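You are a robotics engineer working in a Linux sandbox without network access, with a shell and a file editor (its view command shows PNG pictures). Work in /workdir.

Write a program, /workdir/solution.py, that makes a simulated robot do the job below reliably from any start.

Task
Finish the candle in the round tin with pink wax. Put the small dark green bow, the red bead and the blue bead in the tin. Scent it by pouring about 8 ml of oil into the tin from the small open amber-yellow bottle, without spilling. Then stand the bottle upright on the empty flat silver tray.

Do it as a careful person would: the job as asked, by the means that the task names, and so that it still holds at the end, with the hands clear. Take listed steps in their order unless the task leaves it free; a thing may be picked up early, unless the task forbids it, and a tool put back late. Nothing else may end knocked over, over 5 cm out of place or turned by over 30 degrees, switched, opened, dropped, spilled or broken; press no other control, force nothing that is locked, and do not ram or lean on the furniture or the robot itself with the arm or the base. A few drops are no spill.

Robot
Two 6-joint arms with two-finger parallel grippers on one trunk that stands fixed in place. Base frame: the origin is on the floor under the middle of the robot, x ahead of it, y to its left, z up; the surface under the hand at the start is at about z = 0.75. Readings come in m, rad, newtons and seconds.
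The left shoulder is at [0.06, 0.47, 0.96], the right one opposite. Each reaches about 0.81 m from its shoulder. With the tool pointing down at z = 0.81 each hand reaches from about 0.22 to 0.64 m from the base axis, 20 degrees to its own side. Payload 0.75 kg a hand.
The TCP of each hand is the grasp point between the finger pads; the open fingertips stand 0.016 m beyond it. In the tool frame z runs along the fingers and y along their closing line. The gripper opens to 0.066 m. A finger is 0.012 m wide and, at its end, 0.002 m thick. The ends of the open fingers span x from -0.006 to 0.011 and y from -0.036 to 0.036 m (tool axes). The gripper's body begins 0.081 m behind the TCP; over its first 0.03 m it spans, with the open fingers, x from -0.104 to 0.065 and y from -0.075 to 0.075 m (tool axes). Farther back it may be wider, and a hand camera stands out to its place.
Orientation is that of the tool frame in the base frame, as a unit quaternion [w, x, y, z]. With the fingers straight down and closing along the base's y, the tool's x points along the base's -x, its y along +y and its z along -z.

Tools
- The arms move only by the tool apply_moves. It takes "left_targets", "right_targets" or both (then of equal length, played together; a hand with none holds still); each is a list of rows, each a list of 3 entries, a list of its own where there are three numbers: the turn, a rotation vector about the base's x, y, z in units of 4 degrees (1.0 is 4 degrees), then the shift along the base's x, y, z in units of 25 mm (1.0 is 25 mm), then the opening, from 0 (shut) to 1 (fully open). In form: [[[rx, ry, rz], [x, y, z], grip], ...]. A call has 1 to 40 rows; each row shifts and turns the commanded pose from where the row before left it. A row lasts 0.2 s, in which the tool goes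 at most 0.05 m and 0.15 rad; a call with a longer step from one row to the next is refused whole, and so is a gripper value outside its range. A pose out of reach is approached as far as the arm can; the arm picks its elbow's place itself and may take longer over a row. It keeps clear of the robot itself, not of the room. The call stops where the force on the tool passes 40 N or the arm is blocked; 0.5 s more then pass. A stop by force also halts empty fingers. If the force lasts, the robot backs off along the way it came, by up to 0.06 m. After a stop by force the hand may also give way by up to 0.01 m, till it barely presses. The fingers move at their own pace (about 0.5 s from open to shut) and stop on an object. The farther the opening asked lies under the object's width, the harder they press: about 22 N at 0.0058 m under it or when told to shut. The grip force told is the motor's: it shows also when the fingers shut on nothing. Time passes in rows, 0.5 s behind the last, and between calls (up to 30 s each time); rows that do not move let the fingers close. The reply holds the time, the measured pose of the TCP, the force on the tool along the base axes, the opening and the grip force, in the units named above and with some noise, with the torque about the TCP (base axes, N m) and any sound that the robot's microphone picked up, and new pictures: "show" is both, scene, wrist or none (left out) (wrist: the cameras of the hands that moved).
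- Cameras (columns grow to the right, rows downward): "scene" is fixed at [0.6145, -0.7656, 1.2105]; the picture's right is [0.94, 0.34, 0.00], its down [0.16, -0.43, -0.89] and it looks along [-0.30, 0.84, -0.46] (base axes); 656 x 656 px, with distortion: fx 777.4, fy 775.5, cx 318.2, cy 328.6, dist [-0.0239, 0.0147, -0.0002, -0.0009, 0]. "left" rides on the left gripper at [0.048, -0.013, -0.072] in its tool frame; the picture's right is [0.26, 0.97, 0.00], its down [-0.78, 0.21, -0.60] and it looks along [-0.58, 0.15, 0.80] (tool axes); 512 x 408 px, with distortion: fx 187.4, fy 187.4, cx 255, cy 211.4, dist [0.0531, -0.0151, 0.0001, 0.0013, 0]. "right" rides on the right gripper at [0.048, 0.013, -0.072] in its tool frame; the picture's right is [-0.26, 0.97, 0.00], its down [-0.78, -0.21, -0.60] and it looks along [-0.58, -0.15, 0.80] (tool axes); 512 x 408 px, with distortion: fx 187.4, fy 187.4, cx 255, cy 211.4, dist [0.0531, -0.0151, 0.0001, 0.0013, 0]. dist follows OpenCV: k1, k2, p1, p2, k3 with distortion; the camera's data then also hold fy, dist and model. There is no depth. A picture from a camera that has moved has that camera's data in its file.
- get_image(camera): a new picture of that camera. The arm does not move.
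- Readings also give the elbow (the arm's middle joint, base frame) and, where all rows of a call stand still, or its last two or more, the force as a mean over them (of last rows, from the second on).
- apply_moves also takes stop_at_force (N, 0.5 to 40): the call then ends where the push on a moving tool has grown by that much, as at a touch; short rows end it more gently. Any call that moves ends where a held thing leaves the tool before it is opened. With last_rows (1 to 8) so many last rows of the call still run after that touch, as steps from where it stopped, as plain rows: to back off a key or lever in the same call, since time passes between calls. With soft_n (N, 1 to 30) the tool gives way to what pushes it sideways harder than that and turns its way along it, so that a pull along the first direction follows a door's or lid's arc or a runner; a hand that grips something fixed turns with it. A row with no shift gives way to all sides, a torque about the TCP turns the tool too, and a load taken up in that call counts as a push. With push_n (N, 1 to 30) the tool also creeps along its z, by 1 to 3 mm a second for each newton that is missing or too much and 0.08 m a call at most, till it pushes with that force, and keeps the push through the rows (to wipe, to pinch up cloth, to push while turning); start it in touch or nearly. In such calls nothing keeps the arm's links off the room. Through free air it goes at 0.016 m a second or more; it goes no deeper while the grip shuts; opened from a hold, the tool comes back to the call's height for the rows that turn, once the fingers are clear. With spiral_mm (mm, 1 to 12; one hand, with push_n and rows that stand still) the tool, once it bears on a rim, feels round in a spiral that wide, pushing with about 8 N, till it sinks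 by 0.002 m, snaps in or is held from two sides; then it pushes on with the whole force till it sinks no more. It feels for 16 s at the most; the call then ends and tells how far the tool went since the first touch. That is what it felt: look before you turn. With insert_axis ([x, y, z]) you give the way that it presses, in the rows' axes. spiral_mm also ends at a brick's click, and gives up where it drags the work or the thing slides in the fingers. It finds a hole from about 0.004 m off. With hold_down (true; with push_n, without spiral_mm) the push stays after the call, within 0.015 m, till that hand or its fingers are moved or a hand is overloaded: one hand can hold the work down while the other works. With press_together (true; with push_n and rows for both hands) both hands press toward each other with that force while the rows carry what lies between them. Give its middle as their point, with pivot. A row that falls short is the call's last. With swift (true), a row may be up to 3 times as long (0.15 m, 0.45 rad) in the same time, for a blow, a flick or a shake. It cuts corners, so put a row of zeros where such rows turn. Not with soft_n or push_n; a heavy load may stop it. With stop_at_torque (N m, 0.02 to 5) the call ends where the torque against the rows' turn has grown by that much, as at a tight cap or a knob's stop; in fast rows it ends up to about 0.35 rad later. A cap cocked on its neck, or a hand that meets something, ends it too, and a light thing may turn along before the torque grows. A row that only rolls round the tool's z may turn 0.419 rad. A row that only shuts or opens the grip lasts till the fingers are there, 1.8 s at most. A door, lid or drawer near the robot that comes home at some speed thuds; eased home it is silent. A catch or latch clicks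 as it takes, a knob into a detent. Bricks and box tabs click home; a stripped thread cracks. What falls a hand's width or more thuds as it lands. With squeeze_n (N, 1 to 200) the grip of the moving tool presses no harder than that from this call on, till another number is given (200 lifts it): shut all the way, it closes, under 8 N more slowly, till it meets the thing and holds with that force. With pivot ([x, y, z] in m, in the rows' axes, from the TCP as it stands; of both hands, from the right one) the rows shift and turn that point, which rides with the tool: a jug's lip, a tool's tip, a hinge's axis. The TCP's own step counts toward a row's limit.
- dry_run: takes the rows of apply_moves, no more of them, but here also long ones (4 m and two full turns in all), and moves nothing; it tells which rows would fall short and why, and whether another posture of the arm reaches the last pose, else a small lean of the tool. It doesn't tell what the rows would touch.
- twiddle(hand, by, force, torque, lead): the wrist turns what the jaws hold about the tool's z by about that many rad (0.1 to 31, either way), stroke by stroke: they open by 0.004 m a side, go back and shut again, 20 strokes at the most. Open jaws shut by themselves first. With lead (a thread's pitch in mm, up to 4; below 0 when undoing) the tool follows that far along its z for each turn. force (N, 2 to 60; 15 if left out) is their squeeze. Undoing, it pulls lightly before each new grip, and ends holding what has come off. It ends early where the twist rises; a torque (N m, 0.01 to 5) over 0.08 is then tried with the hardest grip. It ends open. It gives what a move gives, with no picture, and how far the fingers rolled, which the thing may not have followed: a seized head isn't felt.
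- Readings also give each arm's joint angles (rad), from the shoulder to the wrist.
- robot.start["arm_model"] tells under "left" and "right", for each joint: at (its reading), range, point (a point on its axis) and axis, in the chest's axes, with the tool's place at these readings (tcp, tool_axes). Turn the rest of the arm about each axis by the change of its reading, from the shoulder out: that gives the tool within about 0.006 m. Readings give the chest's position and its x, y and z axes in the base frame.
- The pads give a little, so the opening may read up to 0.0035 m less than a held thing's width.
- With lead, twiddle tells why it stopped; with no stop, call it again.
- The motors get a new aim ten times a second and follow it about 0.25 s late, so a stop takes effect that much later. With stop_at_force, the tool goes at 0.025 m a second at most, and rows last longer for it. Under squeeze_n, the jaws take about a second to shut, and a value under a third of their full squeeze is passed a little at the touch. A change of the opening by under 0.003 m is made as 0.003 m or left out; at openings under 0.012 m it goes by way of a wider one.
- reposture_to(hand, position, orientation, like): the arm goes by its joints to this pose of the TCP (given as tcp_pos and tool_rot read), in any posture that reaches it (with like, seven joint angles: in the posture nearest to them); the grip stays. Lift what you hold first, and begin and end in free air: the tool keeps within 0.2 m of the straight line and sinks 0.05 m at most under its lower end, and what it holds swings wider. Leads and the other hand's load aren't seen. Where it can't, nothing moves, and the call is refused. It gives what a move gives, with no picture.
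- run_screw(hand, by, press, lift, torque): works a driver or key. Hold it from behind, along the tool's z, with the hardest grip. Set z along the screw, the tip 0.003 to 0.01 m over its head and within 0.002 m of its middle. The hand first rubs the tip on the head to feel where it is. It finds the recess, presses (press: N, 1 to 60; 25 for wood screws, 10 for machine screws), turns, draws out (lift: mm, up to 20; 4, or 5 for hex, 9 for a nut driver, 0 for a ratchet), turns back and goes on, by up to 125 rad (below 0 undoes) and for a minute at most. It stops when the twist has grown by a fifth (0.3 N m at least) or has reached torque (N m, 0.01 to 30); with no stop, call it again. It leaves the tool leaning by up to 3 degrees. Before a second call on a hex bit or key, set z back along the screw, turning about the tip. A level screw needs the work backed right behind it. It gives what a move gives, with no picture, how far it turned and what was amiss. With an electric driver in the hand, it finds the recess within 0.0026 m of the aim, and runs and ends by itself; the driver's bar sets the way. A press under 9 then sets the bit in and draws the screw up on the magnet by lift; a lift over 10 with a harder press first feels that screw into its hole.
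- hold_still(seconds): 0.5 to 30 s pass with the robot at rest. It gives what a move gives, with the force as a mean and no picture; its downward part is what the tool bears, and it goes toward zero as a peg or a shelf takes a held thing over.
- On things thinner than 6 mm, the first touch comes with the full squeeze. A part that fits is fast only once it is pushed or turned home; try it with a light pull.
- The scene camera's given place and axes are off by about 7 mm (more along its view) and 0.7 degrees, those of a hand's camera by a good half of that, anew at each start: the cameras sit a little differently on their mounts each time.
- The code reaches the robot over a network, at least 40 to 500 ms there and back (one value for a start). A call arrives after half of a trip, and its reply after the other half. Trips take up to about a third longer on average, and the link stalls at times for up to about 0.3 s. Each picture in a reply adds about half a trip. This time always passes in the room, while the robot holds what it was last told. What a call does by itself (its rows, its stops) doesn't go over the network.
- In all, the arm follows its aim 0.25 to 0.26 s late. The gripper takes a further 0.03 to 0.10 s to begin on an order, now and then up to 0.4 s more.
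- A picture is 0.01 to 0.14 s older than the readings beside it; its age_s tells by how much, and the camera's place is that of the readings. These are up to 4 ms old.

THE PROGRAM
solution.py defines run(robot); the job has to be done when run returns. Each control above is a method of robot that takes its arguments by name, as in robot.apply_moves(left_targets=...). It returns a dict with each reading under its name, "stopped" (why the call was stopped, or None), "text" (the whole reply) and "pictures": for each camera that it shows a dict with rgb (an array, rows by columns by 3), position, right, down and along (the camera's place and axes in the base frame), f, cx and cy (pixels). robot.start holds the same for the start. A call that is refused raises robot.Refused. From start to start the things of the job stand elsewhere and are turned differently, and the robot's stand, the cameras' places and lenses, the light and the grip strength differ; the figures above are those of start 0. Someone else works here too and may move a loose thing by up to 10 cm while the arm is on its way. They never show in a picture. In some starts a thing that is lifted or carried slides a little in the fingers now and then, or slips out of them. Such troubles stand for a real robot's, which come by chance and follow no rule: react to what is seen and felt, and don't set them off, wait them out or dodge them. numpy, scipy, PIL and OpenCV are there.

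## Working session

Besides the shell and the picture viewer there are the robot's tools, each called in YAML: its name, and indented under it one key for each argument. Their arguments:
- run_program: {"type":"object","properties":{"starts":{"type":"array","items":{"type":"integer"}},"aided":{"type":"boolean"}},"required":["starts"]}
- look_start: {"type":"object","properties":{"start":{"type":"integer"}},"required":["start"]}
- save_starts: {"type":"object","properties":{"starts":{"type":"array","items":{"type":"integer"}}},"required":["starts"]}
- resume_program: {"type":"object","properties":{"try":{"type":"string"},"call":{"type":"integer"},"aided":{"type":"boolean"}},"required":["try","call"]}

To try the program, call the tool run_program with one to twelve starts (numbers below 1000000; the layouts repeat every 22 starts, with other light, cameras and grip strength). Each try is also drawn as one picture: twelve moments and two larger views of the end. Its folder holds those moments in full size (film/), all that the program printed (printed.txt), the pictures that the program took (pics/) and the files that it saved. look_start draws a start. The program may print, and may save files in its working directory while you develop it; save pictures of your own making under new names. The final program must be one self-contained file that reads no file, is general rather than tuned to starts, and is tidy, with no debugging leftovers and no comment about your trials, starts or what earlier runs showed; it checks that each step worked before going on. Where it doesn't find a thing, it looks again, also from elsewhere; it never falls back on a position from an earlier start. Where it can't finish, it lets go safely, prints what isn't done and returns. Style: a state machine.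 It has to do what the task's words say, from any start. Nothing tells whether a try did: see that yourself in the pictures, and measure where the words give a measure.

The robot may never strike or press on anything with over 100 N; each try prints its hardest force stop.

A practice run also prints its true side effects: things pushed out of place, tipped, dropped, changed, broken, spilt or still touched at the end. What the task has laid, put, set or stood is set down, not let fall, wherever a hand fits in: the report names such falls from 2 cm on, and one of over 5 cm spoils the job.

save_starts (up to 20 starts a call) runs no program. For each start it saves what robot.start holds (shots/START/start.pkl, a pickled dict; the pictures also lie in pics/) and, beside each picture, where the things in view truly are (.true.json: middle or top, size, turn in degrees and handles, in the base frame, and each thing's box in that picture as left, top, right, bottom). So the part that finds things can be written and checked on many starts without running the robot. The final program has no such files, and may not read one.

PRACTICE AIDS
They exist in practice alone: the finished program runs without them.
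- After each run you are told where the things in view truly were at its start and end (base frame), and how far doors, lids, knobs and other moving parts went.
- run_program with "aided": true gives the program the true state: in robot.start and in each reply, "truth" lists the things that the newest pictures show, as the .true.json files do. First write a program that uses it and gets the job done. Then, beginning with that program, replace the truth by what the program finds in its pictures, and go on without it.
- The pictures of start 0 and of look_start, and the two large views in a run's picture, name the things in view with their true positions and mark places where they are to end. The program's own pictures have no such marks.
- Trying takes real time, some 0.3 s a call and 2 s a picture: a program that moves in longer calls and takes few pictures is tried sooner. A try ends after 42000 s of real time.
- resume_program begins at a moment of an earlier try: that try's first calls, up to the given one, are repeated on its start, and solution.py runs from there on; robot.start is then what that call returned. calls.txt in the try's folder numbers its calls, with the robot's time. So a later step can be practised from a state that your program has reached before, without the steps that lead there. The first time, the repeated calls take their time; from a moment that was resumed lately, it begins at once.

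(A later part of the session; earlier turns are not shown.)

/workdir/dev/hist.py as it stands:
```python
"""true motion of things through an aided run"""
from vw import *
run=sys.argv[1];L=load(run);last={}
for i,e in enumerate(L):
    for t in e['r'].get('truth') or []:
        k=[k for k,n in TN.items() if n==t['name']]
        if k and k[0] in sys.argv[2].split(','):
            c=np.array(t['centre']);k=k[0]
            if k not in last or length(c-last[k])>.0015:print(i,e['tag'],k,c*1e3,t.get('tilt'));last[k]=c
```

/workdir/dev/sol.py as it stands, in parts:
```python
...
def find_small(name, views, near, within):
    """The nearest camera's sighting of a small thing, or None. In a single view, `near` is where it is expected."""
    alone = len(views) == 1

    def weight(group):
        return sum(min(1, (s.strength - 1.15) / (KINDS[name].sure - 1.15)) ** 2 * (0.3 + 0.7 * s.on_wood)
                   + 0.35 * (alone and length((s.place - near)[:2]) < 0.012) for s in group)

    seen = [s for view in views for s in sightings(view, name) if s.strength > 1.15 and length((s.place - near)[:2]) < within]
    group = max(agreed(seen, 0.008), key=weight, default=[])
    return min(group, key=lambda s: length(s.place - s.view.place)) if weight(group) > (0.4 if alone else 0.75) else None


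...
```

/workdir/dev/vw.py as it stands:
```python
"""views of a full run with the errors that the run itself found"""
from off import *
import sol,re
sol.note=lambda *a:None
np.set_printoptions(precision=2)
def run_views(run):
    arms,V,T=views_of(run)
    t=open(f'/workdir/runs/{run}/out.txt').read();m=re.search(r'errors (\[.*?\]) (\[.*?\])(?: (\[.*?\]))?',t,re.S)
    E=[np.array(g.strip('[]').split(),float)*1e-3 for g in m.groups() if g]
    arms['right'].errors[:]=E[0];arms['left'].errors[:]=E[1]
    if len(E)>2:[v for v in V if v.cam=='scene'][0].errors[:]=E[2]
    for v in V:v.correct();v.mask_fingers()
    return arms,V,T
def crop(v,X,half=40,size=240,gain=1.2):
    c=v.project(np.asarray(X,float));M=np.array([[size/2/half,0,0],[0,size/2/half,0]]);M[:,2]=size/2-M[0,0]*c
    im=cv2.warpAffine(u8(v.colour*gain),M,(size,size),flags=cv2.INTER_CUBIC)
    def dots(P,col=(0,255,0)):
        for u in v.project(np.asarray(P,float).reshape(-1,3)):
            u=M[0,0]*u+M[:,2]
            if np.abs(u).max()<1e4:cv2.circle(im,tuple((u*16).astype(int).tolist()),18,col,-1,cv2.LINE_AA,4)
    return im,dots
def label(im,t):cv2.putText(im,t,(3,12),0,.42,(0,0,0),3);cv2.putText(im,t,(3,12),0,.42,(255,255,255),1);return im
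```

```bash
cd /workdir/dev; python3 hist.py 028_start97 "red bead,tin" | head -30; sed -n '/== drop red/,/== recover/p' ../runs/028_start97/out.txt | head -20; for s in 90 91 95 96 98; do echo "== $s"; grep -E "OIL|POUR|TRUE|hold|== (regr|hand)" ../runs/028_start$s/out.txt | cut -c1-120 | awk '/hold/{h=$0;next} /OIL/{print $0, "   ", h; next} {print}' | sed 's/expected//; s/lip \[.*//' ; done
```

```text
0  tin [ 435. -156.  763.] 0
0  red bead [ 417. -263.  757.] 0
77 nip:red bead red bead [ 419. -263.  802.] 0
79 drop:red bead red bead [ 443. -158.  797.] 10
81 drop:red bead red bead [ 440. -158.  796.] 10
82 drop:red bead red bead [ 437. -160.  794.] 9
83 drop:red bead red bead [ 440. -157.  795.] 9
84 drop:red bead red bead [ 442. -155.  798.] 10
85 drop:red bead red bead [ 442. -156.  781.] 10
86 drop:red bead red bead [ 442. -156.  778.] 10
87 drop:red bead red bead [550. -77. 757.] 76
88 drop:red bead red bead [564. -77. 757.] 149
144 nip:red bead red bead [561. -78. 795.] 146
146 drop:red bead red bead [ 447. -157.  803.] 160
148 drop:red bead red bead [ 442. -156.  798.] 160
149 drop:red bead red bead [ 440. -157.  776.] 161
150 drop:red bead red bead [ 442. -157.  776.] 161
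151 drop:red bead red bead [ 449. -157.  760.] 107
180 drop:blue bead red bead [ 448. -160.  760.] 107
212 pour:bottle red bead [ 449. -158.  761.] 101
215 pour:bottle red bead [ 448. -156.  760.] 73
== drop red bead right call 78 cpu 16
  travel 20 [ 0.16  0.42 -1.5 ] [ 0.72  0.61  1.55 -0.16  0.85  0.81] top 0.813
  see tin right [ 437.44 -155.84] moved [-0.92  1.97] 0.82
  reach [-0.06  1.23  0.21]
  reach [ 0.06  0.53 -0.1 ]
  wax red bead 1741 0
  wax green bow 1741 46
TROUBLE the red bead is not seen in the tin
== recover red bead right call 90 cpu 16
== drop red bead right call 145 cpu 24
  travel 25 [ 3.33 -0.03  6.27] [ 0.72  0.6   1.54 -0.17  0.86  0.82] top 0.814
  see tin right [ 437.71 -156.02] moved [-1.15  0.51] 0.74
  reach [0.49 0.49 0.26]
  reach [ 0.07 -0.81 -1.44]
  wax red bead 1741 121
  wax green bow 1741 47
== choose red bead right call 154 cpu 24
  NOT SEEN bottle scene [449.91 -16.9 ] moved [29.81 59.43] 0.26
  NOT SEEN tin scene [ 272.82 -113.29] moved [-164.89   42.73] 0.12
  see tray scene [470. 116.] moved [-4.  0.] 0.66
== 90
  OIL 11.28 0.8        hold [ 4.11 -0.01  0.31] [-1.34 -0.65] 0.61 0.0323
  POUR [88.14 88.14  0.  ] from 11.28 keep 7.28 
  TRUE tilt 88 lip onward -3.6 aside 5.4 over rim 36.6
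  OIL 7.11 0.86        hold [ 3.86 -0.81 -3.86] [-3.16 -0.24] 0.66 0.0323
  POUR [89.71 89.53 -2.71] from 7.11 keep 3.28 
  TRUE tilt 89 lip onward -0.2 aside 4.2 over rim 44.8
  OIL 5.76 0.66        hold [ 5.08 -0.13 -9.14] [-6.02 -0.1 ] 0.62 0.0323
  POUR [89.98 89.47 -2.44] from 5.76 keep 3.28 
  TRUE tilt 87 lip onward -6.8 aside 0.3 over rim 47.8
  OIL 5.77 0.59        hold [ 4.97 -0.19 -8.49] [-7.72 -0.25] 0.64 0.0323
  OIL 5.9 0.48        hold [  8.99   0.1  -10.55] [-3.35  0.4 ] 0.57 0.0323
== regrip bottle right call 180 cpu 26
  POUR [91.13 91.09 -1.3 ] from 5.9 keep 3.28 
  TRUE tilt 92 lip onward -4.1 aside -0.2 over rim 42.9
  OIL 3.63 0.77        hold [ 2.19 -0.43 -0.76] [ 0.72 -0.32] 0.7 0.0323
== 91
  OIL 11.35 0.77        hold [ 3.91 -0.69 -1.27] [ 0.43 -0.05] 0.58 0.0325
  POUR [88.07 88.56  0.  ] from 11.35 keep 7.35 
  TRUE tilt 85 lip onward -11.0 aside 12.0 over rim 36.3
  OIL 8.94 0.78        hold [ 5.2  -1.48 -2.19] [-4.45  0.35] 0.61 0.0325
  POUR [90.76 90.63 -1.58] from 8.94 keep 3.35 
  TRUE tilt 91 lip onward -8.6 aside 9.8 over rim 38.1
  OIL 4.92 0.58        hold [ 6.46 -1.18 -6.5 ] [-5.51 -0.15] 0.58 0.0325
  OIL 4.77 0.49        hold [ 6.82 -0.65 -6.24] [-5.11 -0.06] 0.6 0.0325
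  POUR [91.89 91.75 -0.44] from 4.77 keep 3.35 
  TRUE tilt 90 lip onward -7.9 aside 8.2 over rim 40.5
  OIL 4.66 0.7        hold [ 6.36 -0.58 -5.83] [-4.14 -0.28] 0.6 0.0325
  POUR [92.99 93.03  0.66] from 4.66 keep 3.35 
  TRUE tilt 91 lip onward -8.3 aside 4.8 over rim 36.7
  OIL 4.15 0.73        hold [ 6.98 -0.3  -6.37] [-3.54 -0.76] 0.6 0.0325
  POUR [94.13 93.79  1.8 ] from 4.15 keep 3.35 
  TRUE tilt 91 lip onward -8.3 aside 4.8 over rim 35.3
  OIL 4.05 0.71        hold [ 6.61 -0.35 -6.17] [-4.04 -0.41] 0.6 0.0325
  POUR [94.03 93.58  1.7 ] from 4.05 keep 3.35 
  TRUE tilt 92 lip onward -10.5 aside 1.9 over rim 34.4
  OIL 4.02 0.7        hold [ 6.55 -1.25 -5.63] [-3.54 -0.19] 0.6 0.0325
  POUR [94.72 94.11  2.39] from 4.02 keep 3.35 
  TRUE tilt 92 lip onward -9.1 aside 2.9 over rim 32.1
  OIL 4.01 0.69        hold [ 6.58 -0.34 -6.42] [-4.41 -0.68] 0.63 0.0325
  POUR [94.37 94.07  2.04] from 4.01 keep 3.35 
  TRUE tilt 92 lip onward -9.0 aside 9.1 over rim 44.1
  OIL 2.03 0.49        hold [  9.13  -0.54 -10.31] [-7.97 -0.36] 0.62 0.0325
  OIL 3.16 0.35        hold [  9.35  -0.91 -10.41] [-8.43 -0.21] 0.66 0.0325
== regrip bottle right call 232 cpu 32
  POUR [94.37 94.22  2.04] from 4.01 keep 3.35 
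  TRUE tilt 93 lip onward -12.2 aside 4.3 over rim 37.0
  OIL 3.84 0.72        hold [ 2.04 -0.31 -4.55] [2.26 0.22] 0.56 0.0325
== 95
  OIL 11.45 0.9        hold [ 3.61  0.57 -2.29] [-0.89 -0.28] 0.64 0.0324
  POUR [87.98 88.26  0.  ] from 11.45 keep 7.45 
  TRUE tilt 89 lip onward -7.3 aside -1.3 over rim 48.5
  OIL 5.24 0.79        hold [ 5.48  0.39 -6.81] [-4.53  0.36] 0.71 0.0324
== hand_over bottle left call 217 cpu 31
  POUR [87.51 87.65 -4.7 ] from 5.24 keep 3.45 
  TRUE tilt 86 lip onward -10.7 aside 2.3 over rim 41.9
  OIL 5.4 0.91        hold [ 3.63 -0.26 -0.7 ] [1.75 0.06] 0.73 0.0332
  POUR [88.66 89.06 -3.55] from 5.4 keep 3.45 
  TRUE tilt 88 lip onward -8.4 aside 5.0 over rim 48.0
  OIL 5.49 0.94        hold [3.87 0.28 1.15] [0.55 0.2 ] 0.76 0.0332
  POUR [89.8  90.13 -2.4 ] from 5.49 keep 3.45 
  TRUE tilt 90 lip onward -13.4 aside 3.8 over rim 42.4
  OIL 4.31 0.89        hold [ 3.52 -0.4   0.6 ] [0.69 0.7 ] 0.76 0.0329
  POUR [90.87 91.25 -1.34] from 4.31 keep 3.45 
  TRUE tilt 91 lip onward -12.0 aside 4.6 over rim 46.8
  OIL 3.51 0.88        hold [ 2.86 -0.21 -0.63] [0.26 0.35] 0.76 0.0329
== 96
  OIL 11.55 0.92        hold [ 2.06  0.34 -2.4 ] [-1.22  0.09] 0.6 0.0323
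  POUR [87.88 87.33  0.  ] from 11.55 keep 7.55 
  TRUE tilt 87 lip onward -4.6 aside -3.6 over rim 46.1
  OIL 7.78 0.85        hold [ 1.16  0.09 -3.75] [-2.56 -0.13] 0.7 0.0323
  POUR [89.8  89.84 -2.28] from 7.78 keep 3.55 
  TRUE tilt 90 lip onward -4.7 aside -3.2 over rim 46.6
  OIL 6.28 0.78        hold [ 2.39  0.1  -4.94] [ 0.13 -0.24] 0.72 0.0323
  POUR [90.95 90.92 -1.13] from 6.28 keep 3.55 
  TRUE tilt 88 lip onward -4.6 aside 0.3 over rim 42.0
  OIL 5.94 0.83        hold [ 4.51  0.03 -3.81] [-1.73 -0.1 ] 0.73 0.0326
  POUR [92.09 91.93  0.01] from 5.94 keep 3.55 
  TRUE tilt 91 lip onward -5.5 aside -2.6 over rim 45.4
  OIL 4.91 0.77        hold [ 3.62  0.26 -4.03] [-1.06  0.09] 0.72 0.0326
  POUR [93.24 92.82  1.16] from 4.91 keep 3.55 
  TRUE tilt 91 lip onward -3.7 aside -0.2 over rim 39.8
  OIL 4.51 0.76        hold [ 4.73 -0.35 -4.81] [-1.79 -0.61] 0.72 0.0326
  POUR [92.93 92.73  0.85] from 4.51 keep 3.55 
  TRUE tilt 92 lip onward -3.7 aside 0.5 over rim 38.9
  OIL 4.02 0.69        hold [ 4.82 -0.75 -4.75] [-1.15 -0.46] 0.73 0.0326
== 98
  OIL 11.46 0.94        hold [ 2.68  0.84 -0.6 ] [ 1.23 -0.01] 0.63 0.034
  POUR [87.96 87.68  0.  ] from 11.46 keep 7.46 
  TRUE tilt 87 lip onward -9.9 aside -2.6 over rim 36.9
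  OIL 7.95 0.83        hold [ 1.41  0.87 -1.03] [1.84 0.14] 0.63 0.034
  POUR [92.23 92.15  0.04] from 7.95 keep 3.46 
  TRUE tilt 92 lip onward -6.8 aside 1.9 over rim 43.2
  OIL 4.16 0.75        hold [ 1.96  1.42 -0.79] [ 0.93 -0.1 ] 0.63 0.034
  POUR [92.53 92.78  0.34] from 4.16 keep 3.46 
  TRUE tilt 93 lip onward -6.8 aside 0.8 over rim 41.9
  OIL 4.14 0.81        hold [ 1.75  1.23 -1.17] [2.09 0.1 ] 0.65 0.034
  POUR [93.67 93.62  1.49] from 4.14 keep 3.46 
  TRUE tilt 93 lip onward -7.4 aside 0.4 over rim 38.4
  OIL 3.24 0.76        hold [1.49 1.41 0.35] [2.28 0.32] 0.61 0.034
```

```bash
cd /workdir; wc -l src/*.py; cat src/i_plan.py; cat src/a_head.py
```

```text
   65 src/a_head.py
  160 src/b_arm.py
  128 src/c_view.py
  106 src/d_blobs.py
   46 src/e_calib.py
  159 src/f_large.py
  127 src/g_room.py
  113 src/h_oil.py
  115 src/i_plan.py
  486 src/j_job.py
 1505 total
# ---------------------------------------------------------------------------------------------
# Choosing the tool's poses

TRINKETS = (BOW, RED_BEAD, BLUE_BEAD)
HEADINGS = np.radians(np.arange(-180, 180, 15))
TRINKET_LEANS = np.radians([0, 10, 20, 30, 40])
TRINKET_OPENING = 0.038
NIP = np.array([0.004, 0, 0.011])       # where in the tool frame a trinket is held
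CARRY = 0.045 * UP                      # things are carried low, just over the tin
DROP_HEIGHT = WAX_LEVEL + 0.008         # of the fingertips as they let a trinket go


@dataclass
class Plan:
    """A pose of the tool; false if it can't be had."""
    score: float
    place: np.ndarray
    axes: np.ndarray
    way: int = 0        # of the roll that pours

    def __bool__(self):
        return bool(self.score > -np.inf)


def combine(*values):
    """All combinations of the values, as one array for each."""
    indices = np.indices([len(v) for v in values]).reshape(len(values), -1)
    return [np.asarray(v)[i] for v, i in zip(values, indices)]


def nipping(foot, axes):
    """The TCP's place with the fingertips on the level of `foot` and the nip over it."""
    depth = -(axes @ FINGER_OUTLINE[1:3].T)[..., 2, :].min(-1)
    return foot - (axes @ NIP) * [1, 1, 0] + depth[..., None] * UP


def trinket_shell(name):
    """Points on the hand and around the trinket in it."""
    return np.vstack([hand_shell(0.02), NIP + 0.002 * UP + KINDS[name].radius * level(np.arange(8) * math.pi / 4)])


def withdrawal(name, axes):
    """The shift that takes the open hand clear of a thing."""
    return -0.07 * axes[..., 2] if name == BOTTLE else 0.06 * UP


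def shifted(places, axes, *offsets):
    """Rows of poses: each pose, and then that pose moved by each of the offsets."""
    return np.stack([places] + [places + offset for offset in offsets], 1), np.stack([axes] * (1 + len(offsets)), 1)


def best_plan(room, arm, poses, shell, but, liking=0.0):
    """The first pose of the best row of poses; of equals, the nearest to the arm's own."""
    places, axes = poses
    change = np.nan_to_num(np.abs(arm.inverse(places[:, 0], axes[:, 0]) - arm.posture).max(-1))
    scores = room.rate(arm, places, axes, shell, but) + liking - 0.04 * change + axes[:, 0, :, 1] @ room.whim
    return Plan(scores.max(), places[scores.argmax(), 0], axes[scores.argmax(), 0])


def plan_take(room, arm, name, foot):
    if name == BOTTLE:
        axes, offsets = PLAIN_HOLD.standing(np.radians(np.arange(-180, 180, 5)))
        poses = shifted(foot + offsets, axes, CARRY, withdrawal(name, axes) / 2, withdrawal(name, axes))
        return best_plan(room, arm, poses, hand_shell(FULL_OPENING), (name,))
    headings, leans = combine(HEADINGS, TRINKET_LEANS)
    axes = tool_axes(headings, leans)
    liking = -0.4 * leans ** 2 - (name == BOW) * np.sin(headings - room.headings[name]) ** 2
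    poses = shifted(nipping(foot, axes), axes, withdrawal(name, axes) / 2, withdrawal(name, axes))
    return best_plan(room, arm, poses, hand_shell(TRINKET_OPENING), (name, BENCH), liking)


def plan_set(room, arm, name, hold, feet, liking, but=()):
    """A plan to set a thing down with its foot on one of `feet`."""
    if name == BOTTLE:
        headings, index = combine(HEADINGS, np.arange(len(feet)))
        axes, offsets = hold.standing(headings)
        places, shell, liking = feet[index] + offsets, np.vstack([hand_shell(FULL_OPENING), hold.shell()]), liking[index]
    else:
        headings, leans, index = combine(HEADINGS[::2], TRINKET_LEANS, np.arange(len(feet)))
        axes = tool_axes(headings, leans)
        places, shell, liking = nipping(feet[index], axes), trinket_shell(name), liking[index] - 0.4 * leans ** 2
    return best_plan(room, arm, shifted(places, axes, CARRY, withdrawal(name, axes)), shell, (name, BENCH, *but), liking)


def plan_drop(room, arm, name):
    """A plan to let a trinket go just over the wax, beside the wick and away from those that lie there.

    The bow goes in crosswise, since it is too long to fit between the wick and the wall."""
    headings, leans, bearings = combine(HEADINGS[::2], TRINKET_LEANS, np.radians((-90, 90) if name == BOW else range(0, 360, 45)))
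    offsets, axes = (0.011 if name == BOW else 0.009) * level(headings + bearings), tool_axes(headings, leans)
    gaps = [length((offsets - offset)[:, :2]) - KINDS[other].radius for other, offset in room.in_tin.items()]
    liking = np.min(gaps + [np.full(len(offsets), 0.015)], axis=0) / 0.02 - 0.75 - 0.4 * leans ** 2
    poses = shifted(nipping([*room.places[TIN][:2], DROP_HEIGHT] + offsets, axes), axes, CARRY, withdrawal(name, axes))
    return best_plan(room, arm, poses, trinket_shell(name), (name, BENCH), liking)


def plan_stand(room, arm, hold):
    """A plan to stand the bottle on the tray, well inside its rim."""
    x, y = combine(np.linspace(-1, 1, 7), np.linspace(-1, 1, 3))
    offsets = np.c_[np.c_[x, y] * (TRAY_HALF - 0.04), 0 * x] @ rot(2, room.headings[TRAY]).T
    return plan_set(room, arm, BOTTLE, hold, [*room.places[TRAY][:2], TRAY_FLOOR] + offsets, -0.15 * (x ** 2 + y ** 2), (TRAY,))


def plan_pour(room, arm, hold, tilt):
    """A plan for the upright bottle beside the tin, such that a roll to that tilt brings its lip over the wax."""
    axes, plans = hold.standing(HEADINGS)[0], []
    for way in (1, -1):
        lip, onward = hold.lip(axes @ rot(2, way * hold.roll_for(tilt)))
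        places = (room.places[TIN] - 0.003 * onward - lip) * [1, 1, 0] + (TABLE - (axes @ hold.foot)[:, 2:]) * UP + CARRY
        rolled = axes[:, None] @ rot(2, way * np.linspace(0, hold.roll_for(math.radians(102)), 7))
        plans.append(best_plan(room, arm, (np.stack([places] * 7, 1), rolled), hold.shell(), (BOTTLE,)))
        plans[-1].way = way
    return max(plans, key=lambda plan: plan.score)


"""Finish a candle: put a bow and two beads in the tin, pour oil in, stand the bottle on the tray.

Lengths are in metres, angles in radians, volumes in millilitres, places in the base frame.
"""
import math
from dataclasses import dataclass

import cv2
import numpy as np
from scipy.optimize import least_squares
from scipy.spatial.transform import Rotation

TABLE = 0.75
UP = np.array([0.0, 0.0, 1.0])


class Trouble(Exception):
    """A step has not worked."""


# ---------------------------------------------------------------------------------------------
# Geometry

def rot(axis, angle):
    """Rotation matrices about x, y or z (0, 1, 2) for an array of angles."""
    angle = np.asarray(angle, float)
    i, j = (axis + 1) % 3, (axis + 2) % 3
    out = np.zeros(angle.shape + (3, 3))
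    out[..., axis, axis] = 1
    out[..., i, i] = out[..., j, j] = np.cos(angle)
    out[..., j, i], out[..., i, j] = np.sin(angle), -np.sin(angle)
    return out


def turn(vector):
    return Rotation.from_rotvec(vector).as_matrix()


def turn_of(matrix):
    return Rotation.from_matrix(matrix).as_rotvec()


def length(vectors):
    return np.linalg.norm(vectors, axis=-1)


def unit(vectors):
    return vectors / (length(vectors)[..., None] + 1e-12)


def level(heading):
    """Level unit vectors with these headings."""
    return rot(2, heading)[..., 0]


def lattice(xs, ys, zs):
    """All points with these coordinates, which are given in millimetres."""
    return np.array([(x, y, z) for x in xs for y in ys for z in zs]) * 1e-3


def tool_axes(heading, lean):
    """The tool with its closing line level and its fingers leaning from straight down to `heading`."""
    return rot(2, heading) @ rot(1, math.pi - np.asarray(lean))
```

```bash
cd /workdir; cat src/j_job.py
```

```text
# ---------------------------------------------------------------------------------------------
# The job

DOSE, DOSE_SLACK, MOST_OIL = 8.0, 0.6, 30.0
CLEAR_LEVEL, FAINT_LEVEL = 0.65, 0.48       # the match of the oil's outline that one gauging needs, or two that agree
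MOST_STEPS, MOST_TROUBLES, MOST_DRAUGHTS, MOST_LOOKS = 200, 10, 12, 5

# Poses for looking over the bench from above all that stands on it: x, y, and heading and lean in degrees.
LOOKOUTS = {
    "right": ((0.4, -0.4, -90, 0), (0.45, -0.3, -30, 0), (0.55, -0.2, 0, 30), (0.45, -0.15, -30, 0), (0.35, -0.05, -30, 30),
              (0.3, -0.05, 30, 0), (0.45, -0.15, 30, 0), (0.3, -0.2, 30, 30), (0.4, -0.3, 60, 30), (0.4, -0.2, 110, 20)),
    "left": ((0.48, 0.25, 30, 0), (0.45, 0.15, 30, 0), (0.45, 0.15, -30, 0), (0.5, 0.1, -30, 30), (0.3, 0.1, 0, 0),
             (0.3, -0.1, -60, 30), (0.3, 0.05, -90, 45), (0.35, 0.05, -120, 0)),
}
LOOKOUT_LEVEL = TABLE + 0.205


class Job:
    """The state machine. Each state is a method that returns the next; any Trouble leads to `recover`."""

    def __init__(self, robot):
        self.robot, self.room = robot, Room()
        self.arms = [Arm(robot, "right"), Arm(robot, "left")]
        self.gains = {camera: white_balance(picture["rgb"]) for camera, picture in robot.start["pictures"].items()}
        self.scene_errors, self.calibrated = np.zeros(6), False
        self.bare = None                    # places on the bench with nothing around them
        self.arm = self.arms[0]             # the one at work
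        self.target = None                  # the thing that it works on
        self.axes = None                    # the tool's axes for taking that
        self.holding, self.hold = False, PLAIN_HOLD
        self.full = self.left = None        # the oil in the bottle at first and now
        self.tilted = None                  # the tool's axes in a draught that hasn't been gauged yet
        self.tilt_error = 0.0               # how much more tilt the oil needs than reckoned
        self.bow_let_in = None              # where in the tin the bow went, which can sink out of sight
        self.on_tray = False
        self.troubles = self.troubles_at_lift = self.draughts = 0

    def run(self):
        state, steps = self.survey, 0
        while state:
            steps += 1
            if steps == MOST_STEPS:
                state = self.give_up
            try:
                note("==", state.__name__, self.target, self.arm.side)
                state = state()
            except (Trouble, self.robot.Refused) as trouble:
                print(f"{state.__name__}: {trouble}")
                note("TROUBLE", trouble)
                self.troubles += 1
                state = None if state == self.give_up else self.recover if self.troubles < MOST_TROUBLES else self.give_up
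        for name in TRINKETS:
            if name not in self.room.in_tin:
                print(f"not done: the {name} is not in the tin")
        print(f"{'not done: ' * self.needs_oil}{self.poured:.1f} ml of {DOSE:.0f} ml of oil are poured")
        if not self.on_tray:
            print("not done: the bottle does not stand on the tray")

    @property
    def poured(self):
        return 0.0 if self.full is None else self.full - self.left

    @property
    def needs_oil(self):
        return bool(self.poured < DOSE - DOSE_SLACK)

    # ----- Looking

    def look(self, arm=None):
        camera = arm.side if arm else "scene"
        picture = self.robot.get_image(camera=camera)["pictures"][camera]
        view = View(picture, self.gains[camera], arm.errors if arm else self.scene_errors, arm)
        for place, axes, width in [] if arm else [(*other.pose, other.width) for other in self.arms]:
            finger = FINGER_SHELL + [0, width / 2, 0]
            for part in (HAND_SHELL, finger, finger * [1, -1, 1]):
                view.hide(view.project(place + part @ axes.T))
        return view

    def locate(self, name, views, tolerance=0.0):
        """Look for a thing near its last place, or anywhere if it has none; note a change over `tolerance`."""
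        known = self.room.places.get(name)
        near, within = (BENCH_MIDDLE, BENCH_REACH) if known is None else (known, 0.125)
        place, heading = None, 0.0
        if name == TRAY:
            place, heading, match = find_tray(views)
            found = match > 0.5
        elif name in ROUND:
            place, match = find_round(name, views, near, within)
            found = match > (0.28 if known is not None and length(place - known) < 0.006 else 0.42)
        else:
            seen = find_small(name, views, near, within)
            found = seen is not None
            if found:
                place, heading = seen.place, seen.heading
        note("  see" if found else "  NOT SEEN", name, views[0].arm.side if views[0].arm else "scene", place is not None and place[:2] * 1e3, "moved", known is not None and place is not None and (place - near)[:2] * 1e3, round(float(match if name in (TRAY, *ROUND) else seen.strength if seen else 0), 2))
        if found and (known is None or length((place - known)[:2]) > tolerance):
            self.room.places[name], self.room.headings[name] = np.r_[place[:2], TABLE], heading
        return found

    def shift_of(self, name, tolerance=0.0):
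        """Find a thing again with the hand's camera, else with the scene camera; returns how far it has moved."""
        before = self.room.places[name]
        if not (self.locate(name, [self.look(self.arm)], tolerance) or self.locate(name, [self.look()], 0.008)):
            raise Trouble(f"the {name} is not seen")
        return length(self.room.places[name] - before)

    def watch(self):
        """Notice from the scene camera whether anything has been moved."""
        view = self.look()
        for name in (BOTTLE, TIN, TRAY, *TRINKETS):
            if name in self.room.places:
                self.locate(name, [view], 0.02 if name == TRAY else 0.012)

    def look_into_tin(self, view, names):
        for name in names:
            place = find_in_wax(name, view, self.room.places[TIN])
            if place is not None:
                self.room.in_tin[name] = place - self.room.places[TIN]

    def check_hold(self):
        least, most = (0.024, 0.038) if self.target == BOTTLE else (0.003, 0.023)
        self.holding = least < self.arm.width < most
        if not self.holding:
            raise Trouble(f"the {self.target} is not in the hand")

    def refit_hold(self):
        """See how the bottle sits in the fingers now; returns the picture."""
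        self.check_hold()
        view = self.look(self.arm)
        hold, match = find_hold(view)
        note("  hold", tool_axes(0, BOTTLE_LEAN) @ (hold.foot + BOTTLE_GRIP * hold.axis) * 1e3, np.degrees(tool_axes(0, BOTTLE_LEAN) @ hold.axis)[:2], round(match, 2), self.arm.width)
        if match < 0.33:
            raise Trouble("the bottle is not seen in the hand")
        self.hold = hold
        return view

    def gauge_oil(self):
        """Let the oil come to rest and see how much is left, if need be over bare bench."""
        left = math.inf
        for again in (False, True):
            if again:
                self.carry_aside(self.arm)
            self.arm.wait(2.4)
            views, before = [self.refit_hold(), self.look(self.arm)], left
            left, match = oil_volume(views, self.hold, MOST_OIL if self.full is None else self.left + 1.5)
            note("  OIL", round(left, 2), round(match, 2), "expected")
            clear = match > (FAINT_LEVEL if abs(left - before) < 0.4 else CLEAR_LEVEL)
            if clear:
                break
        if self.tilted is None:
            if match < 0.3:
                raise Trouble("the level of the oil is not seen")
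            self.full = left
        elif clear:
            self.tilt_error = min(self.hold.tilt(self.tilted) - tilt_keeping(left), self.tilt_error + 0.02)
        else:       # a shallow puddle has no clear outline, so go by the tilt
            left = min(self.left, kept_at(self.hold.tilt(self.tilted) - self.tilt_error))
        self.left, self.tilted = left, None

    # ----- Moving

    def travel(self, place, axes):
        """Go to a pose by a way that is clear of everything."""
        arm, with_bottle = self.arm, self.holding and self.target == BOTTLE
        shell = self.hold.shell() if with_bottle else hand_shell(max(arm.opening, arm.width))
        path = self.room.route(arm, arm.posture_at(place, axes), shell, 0.02 if self.holding else 0.2,
                               self.hold.axis if with_bottle else None)
        arm.follow(path, 0.1 if self.holding else 0.15)
        note("  travel", len(path), (arm.pose[0] - place) * 1e3, arm.posture, "top", arm.forward(path)[0][:, 2].max().round(3))

    def reach(self, place, axes, within=0.0015):
        """Move straight to a pose near by and close in on it."""
        if length(place - self.arm.pose[0]) > 0.008:
            self.arm.slide(place, axes)
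        left = self.arm.settle(place, axes, within)
        note("  reach", (self.arm.pose[0] - place) * 1e3)
        if left > 0.008:
            raise Trouble(f"the {self.arm.side} hand does not get to its place")

    def withdraw(self):
        place, axes = self.arm.pose
        self.arm.slide(place + withdrawal(self.target, axes), axes)

    def park(self):
        place = np.array([0.3, -0.45 * self.arm.mirror, 1.0])
        if length(self.arm.pose[0] - place) > 0.03:
            self.travel(place, tool_axes(0, 0))

    def use(self, arm):
        if arm is not self.arm:
            self.park()
            self.arm = arm

    def close_hand(self):
        self.arm.grip(0, squeeze_n=25 if self.target == BOTTLE else 15)
        note("  closed", self.arm.width)
        self.check_hold()
        del self.room.places[self.target]
        self.troubles_at_lift = self.troubles
        place, axes = self.arm.pose
        self.arm.slide(place + CARRY, axes)
        self.check_hold()

    def open_hand(self, opening=None):
        self.holding = False
        self.arm.grip(opening or (FULL_OPENING if self.target == BOTTLE else TRINKET_OPENING))

    def set_down(self, plan):
        """Lower the load from over its place till it stands, let go and draw back."""
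        self.reach(plan.place + 0.008 * UP, plan.axes, 0.003)
        self.arm.touch(plan.place, plan.axes)
        note("  down", (self.arm.pose[0] - plan.place) * 1e3)
        self.check_hold()
        place, axes = self.arm.pose
        self.room.places[self.target] = np.r_[(place + axes @ (self.hold.foot if self.target == BOTTLE else NIP))[:2], TABLE]
        self.open_hand()
        self.withdraw()

    def carry_aside(self, taker):
        """Carry the load over bare bench where the arm `taker` could take it; returns the plan to set it down."""
        anchors = [self.arm.pose[0]] if taker is self.arm else [self.arm.shoulder, taker.shoulder]
        spots = self.bare[np.argsort(length(self.bare[:, None] - anchors).max(1))[:40]]
        taking = np.array([plan_take(self.room, taker, self.target, spot).score for spot in spots])
        plan = plan_set(self.room, self.arm, self.target, self.hold, spots, taking)
        if not plan:
            raise Trouble(f"there is no place to put the {self.target} down")
        self.travel(plan.place + CARRY, plan.axes)
        return plan

    # ----- States

    def survey(self):
        """Look over the whole bench with all cameras."""
        views = []
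        self.use(self.arms[0])
        for arm in self.arms[::-1]:
            self.use(arm)
            arm.opening = FULL_OPENING
            for x, y, heading, lean in LOOKOUTS[arm.side]:
                self.travel(np.array([x, y, LOOKOUT_LEVEL]), tool_axes(math.radians(heading), math.radians(lean)))
                views.append(self.look(arm))
        self.park()
        views.append(self.look())
        if not self.calibrated:
            calibrate(self.arms, views)
            self.calibrated = True
            note("  errors", *[a.errors * 1e3 for a in self.arms], self.scene_errors * 1e3)
        room = self.room
        room.places = {}
        room.places[POT], room.headings[POT], match = find_pot(views)
        note("  pot", room.places[POT], np.degrees(room.headings[POT]), match)
        if match < 0.5:
            del room.places[POT]
        missing = [name for name in (TIN, BOTTLE, TRAY) if not self.locate(name, views)]
        if missing:
            raise Trouble("not seen: " + ", ".join(missing))
        for name in (CAP, PALE_BEAD, *TRINKETS):
            if name in room.in_tin or self.locate(name, views) and length(room.places[name] - room.places[TIN]) > TIN_RADIUS:
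                continue
            room.places.pop(name, None)
            if name in TRINKETS:
                above = [view for view in views[:-1] if view.shows(room.places[TIN])]
                self.look_into_tin(min(above or views, key=lambda view: length((view.place - room.places[TIN])[:2])), [name])
                if name == BOW and name not in room.in_tin and self.bow_let_in is not None:
                    print(f"the {name} was let into the wax and is seen nowhere else: it is taken to have sunk")
                    room.in_tin[name] = self.bow_let_in
                if name not in room.in_tin:
                    raise Trouble(f"the {name} is not seen")
        grid = chart(TABLE)
        wood = cv2.blur(1.0 * (overhead(views, woodiness, grid) > 0.4), (19, 19))
        self.bare = grid[::8, ::8][wood[::8, ::8] > 0.93]
        return self.choose

    def choose(self):
        """Decide what to take next, and with which arm: best with one that can do all that follows."""
        room = self.room
        waiting = [name for name in TRINKETS if name not in room.in_tin] + [BOTTLE] * (self.needs_oil or not self.on_tray)
        if not waiting:
            return self.park
        self.target = name = waiting[0]
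        self.watch()

        def worth(arm):
            if name == BOTTLE:
                onward = [plan_pour(room, arm, PLAIN_HOLD, math.pi / 2)] * self.needs_oil + [plan_stand(room, arm, PLAIN_HOLD)]
            else:
                onward = [plan_drop(room, arm, name)]
            taking = plan_take(room, arm, name, room.places[name])
            note("  worth", arm.side, np.array([plan.score for plan in [taking, *onward]]))
            return taking.score + sum(max(plan.score, floor) for plan, floor in zip(onward, (-3, -0.5)))

        self.use(max(self.arms, key=worth))
        return self.approach

    def approach(self):
        """Bring the open hand near the target and see whether it is still there."""
        name = self.target
        for _ in range(MOST_LOOKS):
            plan = plan_take(self.room, self.arm, name, self.room.places[name])
            if not plan:
                raise Trouble(f"the {name} is out of reach")
            self.axes, self.arm.opening = plan.axes, FULL_OPENING if name == BOTTLE else TRINKET_OPENING
            self.travel(plan.place + withdrawal(name, plan.axes), plan.axes)
            if self.shift_of(name) < (0.02 if name == BOTTLE else 0.012):
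                return self.grasp if name == BOTTLE else self.nip
        raise Trouble(f"the {name} does not stay in place")

    def nip(self):
        """Pick a trinket off the bench."""
        name, axes = self.target, self.axes
        for height in (0.022, 0.008):
            self.reach(nipping(self.room.places[name], axes) + height * UP, axes)
            if self.shift_of(name) > 0.008:
                raise Trouble(f"the {name} has moved")
        place = nipping(self.room.places[name], axes)
        self.reach(place + 0.008 * UP, axes)
        self.arm.touch(place, axes)
        note("  down", (self.arm.pose[0] - place) * 1e3)
        self.close_hand()
        return self.deliver

    def grasp(self):
        """Take the bottle by its sides and lift it."""
        axes, foot = self.axes, self.room.places[BOTTLE]
        for back in (0.035, 0.0):
            self.reach(foot - axes @ PLAIN_HOLD.foot - back * axes[:, 2], axes)
            view = self.look(self.arm)
            hold, match = fit_hold(view, Hold((foot - view.tool[0]) @ view.tool[1], view.tool[1][2]),
                                   np.array([0.005, 0.004, 0.003, 0.02, 0.02]))
            note("  fit", (view.from_tool(hold.foot) - foot) * 1e3, round(match, 2))
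            if match < 0.33:
                raise Trouble("the bottle is not between the fingers")
            foot = view.from_tool(hold.foot)
        self.reach(foot - axes @ PLAIN_HOLD.foot, axes)
        self.hold, self.on_tray = PLAIN_HOLD, False
        self.close_hand()
        self.refit_hold()
        return self.deliver

    def deliver(self):
        """See that the way is as it was, and go on with what the load is for."""
        self.watch()
        return self.drop if self.target != BOTTLE else self.pour if self.needs_oil else self.stand

    def drop(self):
        """Carry the trinket to the tin, put it in and see that it lies there, or the bow at least nowhere else."""
        room, name = self.room, self.target
        for _ in range(MOST_LOOKS):
            plan, tin = plan_drop(room, self.arm, name), room.places[TIN]
            if not plan:
                return self.hand_over
            if name == BOW:
                self.bow_let_in = plan.place + plan.axes @ NIP - tin
            self.travel(plan.place + 0.02 * UP, plan.axes)
            self.check_hold()
            if self.shift_of(TIN) < 0.008:
                break
        else:
            raise Trouble("the tin does not stay in place")
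        place = plan.place + room.places[TIN] - tin
        self.reach(place + 0.02 * UP, plan.axes, 0.002)
        self.reach(place, plan.axes, 0.002)
        self.check_hold()
        self.open_hand(self.arm.width + 0.006)
        self.arm.slide(place + 0.045 * UP, plan.axes)
        self.open_hand()
        self.look_into_tin(self.look(self.arm), [name, *room.in_tin])
        if name in room.in_tin:
            return self.choose
        if name == BOW:
            return self.survey
        raise Trouble(f"the {name} is not seen in the tin")

    def pour(self):
        """Pour one draught and see what is left; the first aims at half of the dose."""
        arm = self.arm
        if self.full is None or self.tilted is not None:
            self.gauge_oil()
        if not self.needs_oil or self.draughts >= MOST_DRAUGHTS:
            return self.stand
        keep = self.left - (DOSE - self.poured) * (1 if self.poured > 1 else 0.5)
        tilt = min(tilt_keeping(keep) + self.tilt_error, math.radians(104))
        for _ in range(MOST_LOOKS):
            if self.hold.slipping:
                return self.regrip
            plan = plan_pour(self.room, arm, self.hold, tilt)
            if not plan:
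                return self.hand_over
            if length(plan.place - arm.pose[0]) > 0.012 or length(turn_of(plan.axes @ arm.pose[1].T)) > 0.1:
                self.travel(plan.place, plan.axes)
                self.refit_hold()
            elif self.shift_of(TIN, 0.005) == 0:
                break
        else:
            raise Trouble("the tin does not stay in place")
        self.reach(plan.place, plan.axes, 0.003)
        self.draughts += 1
        rolled = self.hold.roll_for(min(tilt, tilt_keeping(self.left)) - 0.2)
        arm.roll(plan.way * rolled, 0.6)
        place, axes = arm.pose
        more = self.hold.roll_for(tilt) - self.hold.roll_for(self.hold.tilt(axes))
        miss = (place + self.hold.lip(axes @ rot(2, plan.way * more))[0] - self.room.places[TIN])[:2]
        note("  half", (place - plan.place) * 1e3, "miss", miss * 1e3)
        if length(miss) > 0.013:
            raise Trouble("the lip is not over the tin")
        self.tilted = axes @ rot(2, plan.way * more)
        arm.roll(plan.way * more, 0.2)
        arm.wait(2)
        self.tilted = arm.pose[1]
        note("  POUR", np.degrees([tilt, self.hold.tilt(self.tilted), self.tilt_error]), "from", round(self.left, 2), "keep", round(keep, 2), "lip", (arm.pose[0] + self.hold.lip(arm.pose[1])[0] - self.room.places[TIN]) * 1e3)
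        arm.roll(-plan.way * (rolled + more), 0.5)
        note("  back", (arm.pose[0] - plan.place) * 1e3)
        return self.pour

    def stand(self):
        """Stand the bottle on the tray."""
        for _ in range(MOST_LOOKS):
            plan, tray = plan_stand(self.room, self.arm, self.hold), self.room.places[TRAY]
            if not plan:
                return self.hand_over
            self.travel(plan.place + CARRY, plan.axes)
            foot = self.hold.foot
            self.locate(TRAY, [self.refit_hold(), self.look()], 0.015)
            if self.room.places[TRAY] is tray and length(self.hold.foot - foot) < 0.003:
                self.set_down(plan)
                return self.inspect
        raise Trouble("the tray does not stay in place")

    def hand_over(self):
        """Leave the load to the other arm."""
        self.set_down(self.carry_aside(self.arms[self.arm is self.arms[0]]))
        return self.choose

    def regrip(self):
        """Put the bottle down, to take it anew."""
        self.set_down(self.carry_aside(self.arm))
        return self.choose

    def inspect(self):
        """See that the bottle stands on the tray."""
        room = self.room
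        views = [self.look(self.arm)]
        self.park()
        views += [self.look(self.arm), self.look()]
        foot, match = find_round(BOTTLE, views, room.places[BOTTLE], 0.05, TRAY_FLOOR)
        self.locate(TRAY, views[1:], 0.015)
        note("  final", foot * 1e3, match)
        if match < 0.35 or (np.abs((foot - room.places[TRAY]) @ rot(2, room.headings[TRAY]))[:2] > TRAY_HALF - BOTTLE_RADIUS).any():
            raise Trouble("the bottle is not seen standing on the tray")
        self.on_tray = True
        return self.choose if self.draughts < MOST_DRAUGHTS else None

    def make_safe(self):
        """Have the bottle upright and a load clear of the bench; open and draw back an empty hand."""
        arm = self.arm
        arm.wait(0.6)
        if self.holding and self.target == BOTTLE:
            up = arm.pose[1][2]
            arm.roll(math.atan2(-up[1], -up[0]), 0.5)
        self.holding = self.holding and arm.width > 0.003
        if not self.holding:
            self.open_hand()
        place, axes = arm.pose
        if place[2] < TABLE + (0.07 if self.holding and self.target == BOTTLE else 0.04 if self.holding else 0.1):
            if self.holding:
                arm.slide(place + 0.03 * UP, axes)
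            else:
                self.withdraw()

    def recover(self):
        self.make_safe()
        self.room.whim = 0.15 * level(self.room.random.uniform(0, 2 * math.pi))
        if not self.holding:
            return self.survey
        return self.deliver if self.troubles < self.troubles_at_lift + 2 else self.regrip

    def give_up(self):
        """Let go safely and get out of the way."""
        self.make_safe()
        if self.holding:
            self.set_down(self.carry_aside(self.arm))
        self.park()


def run(robot):
    Job(robot).run()
```

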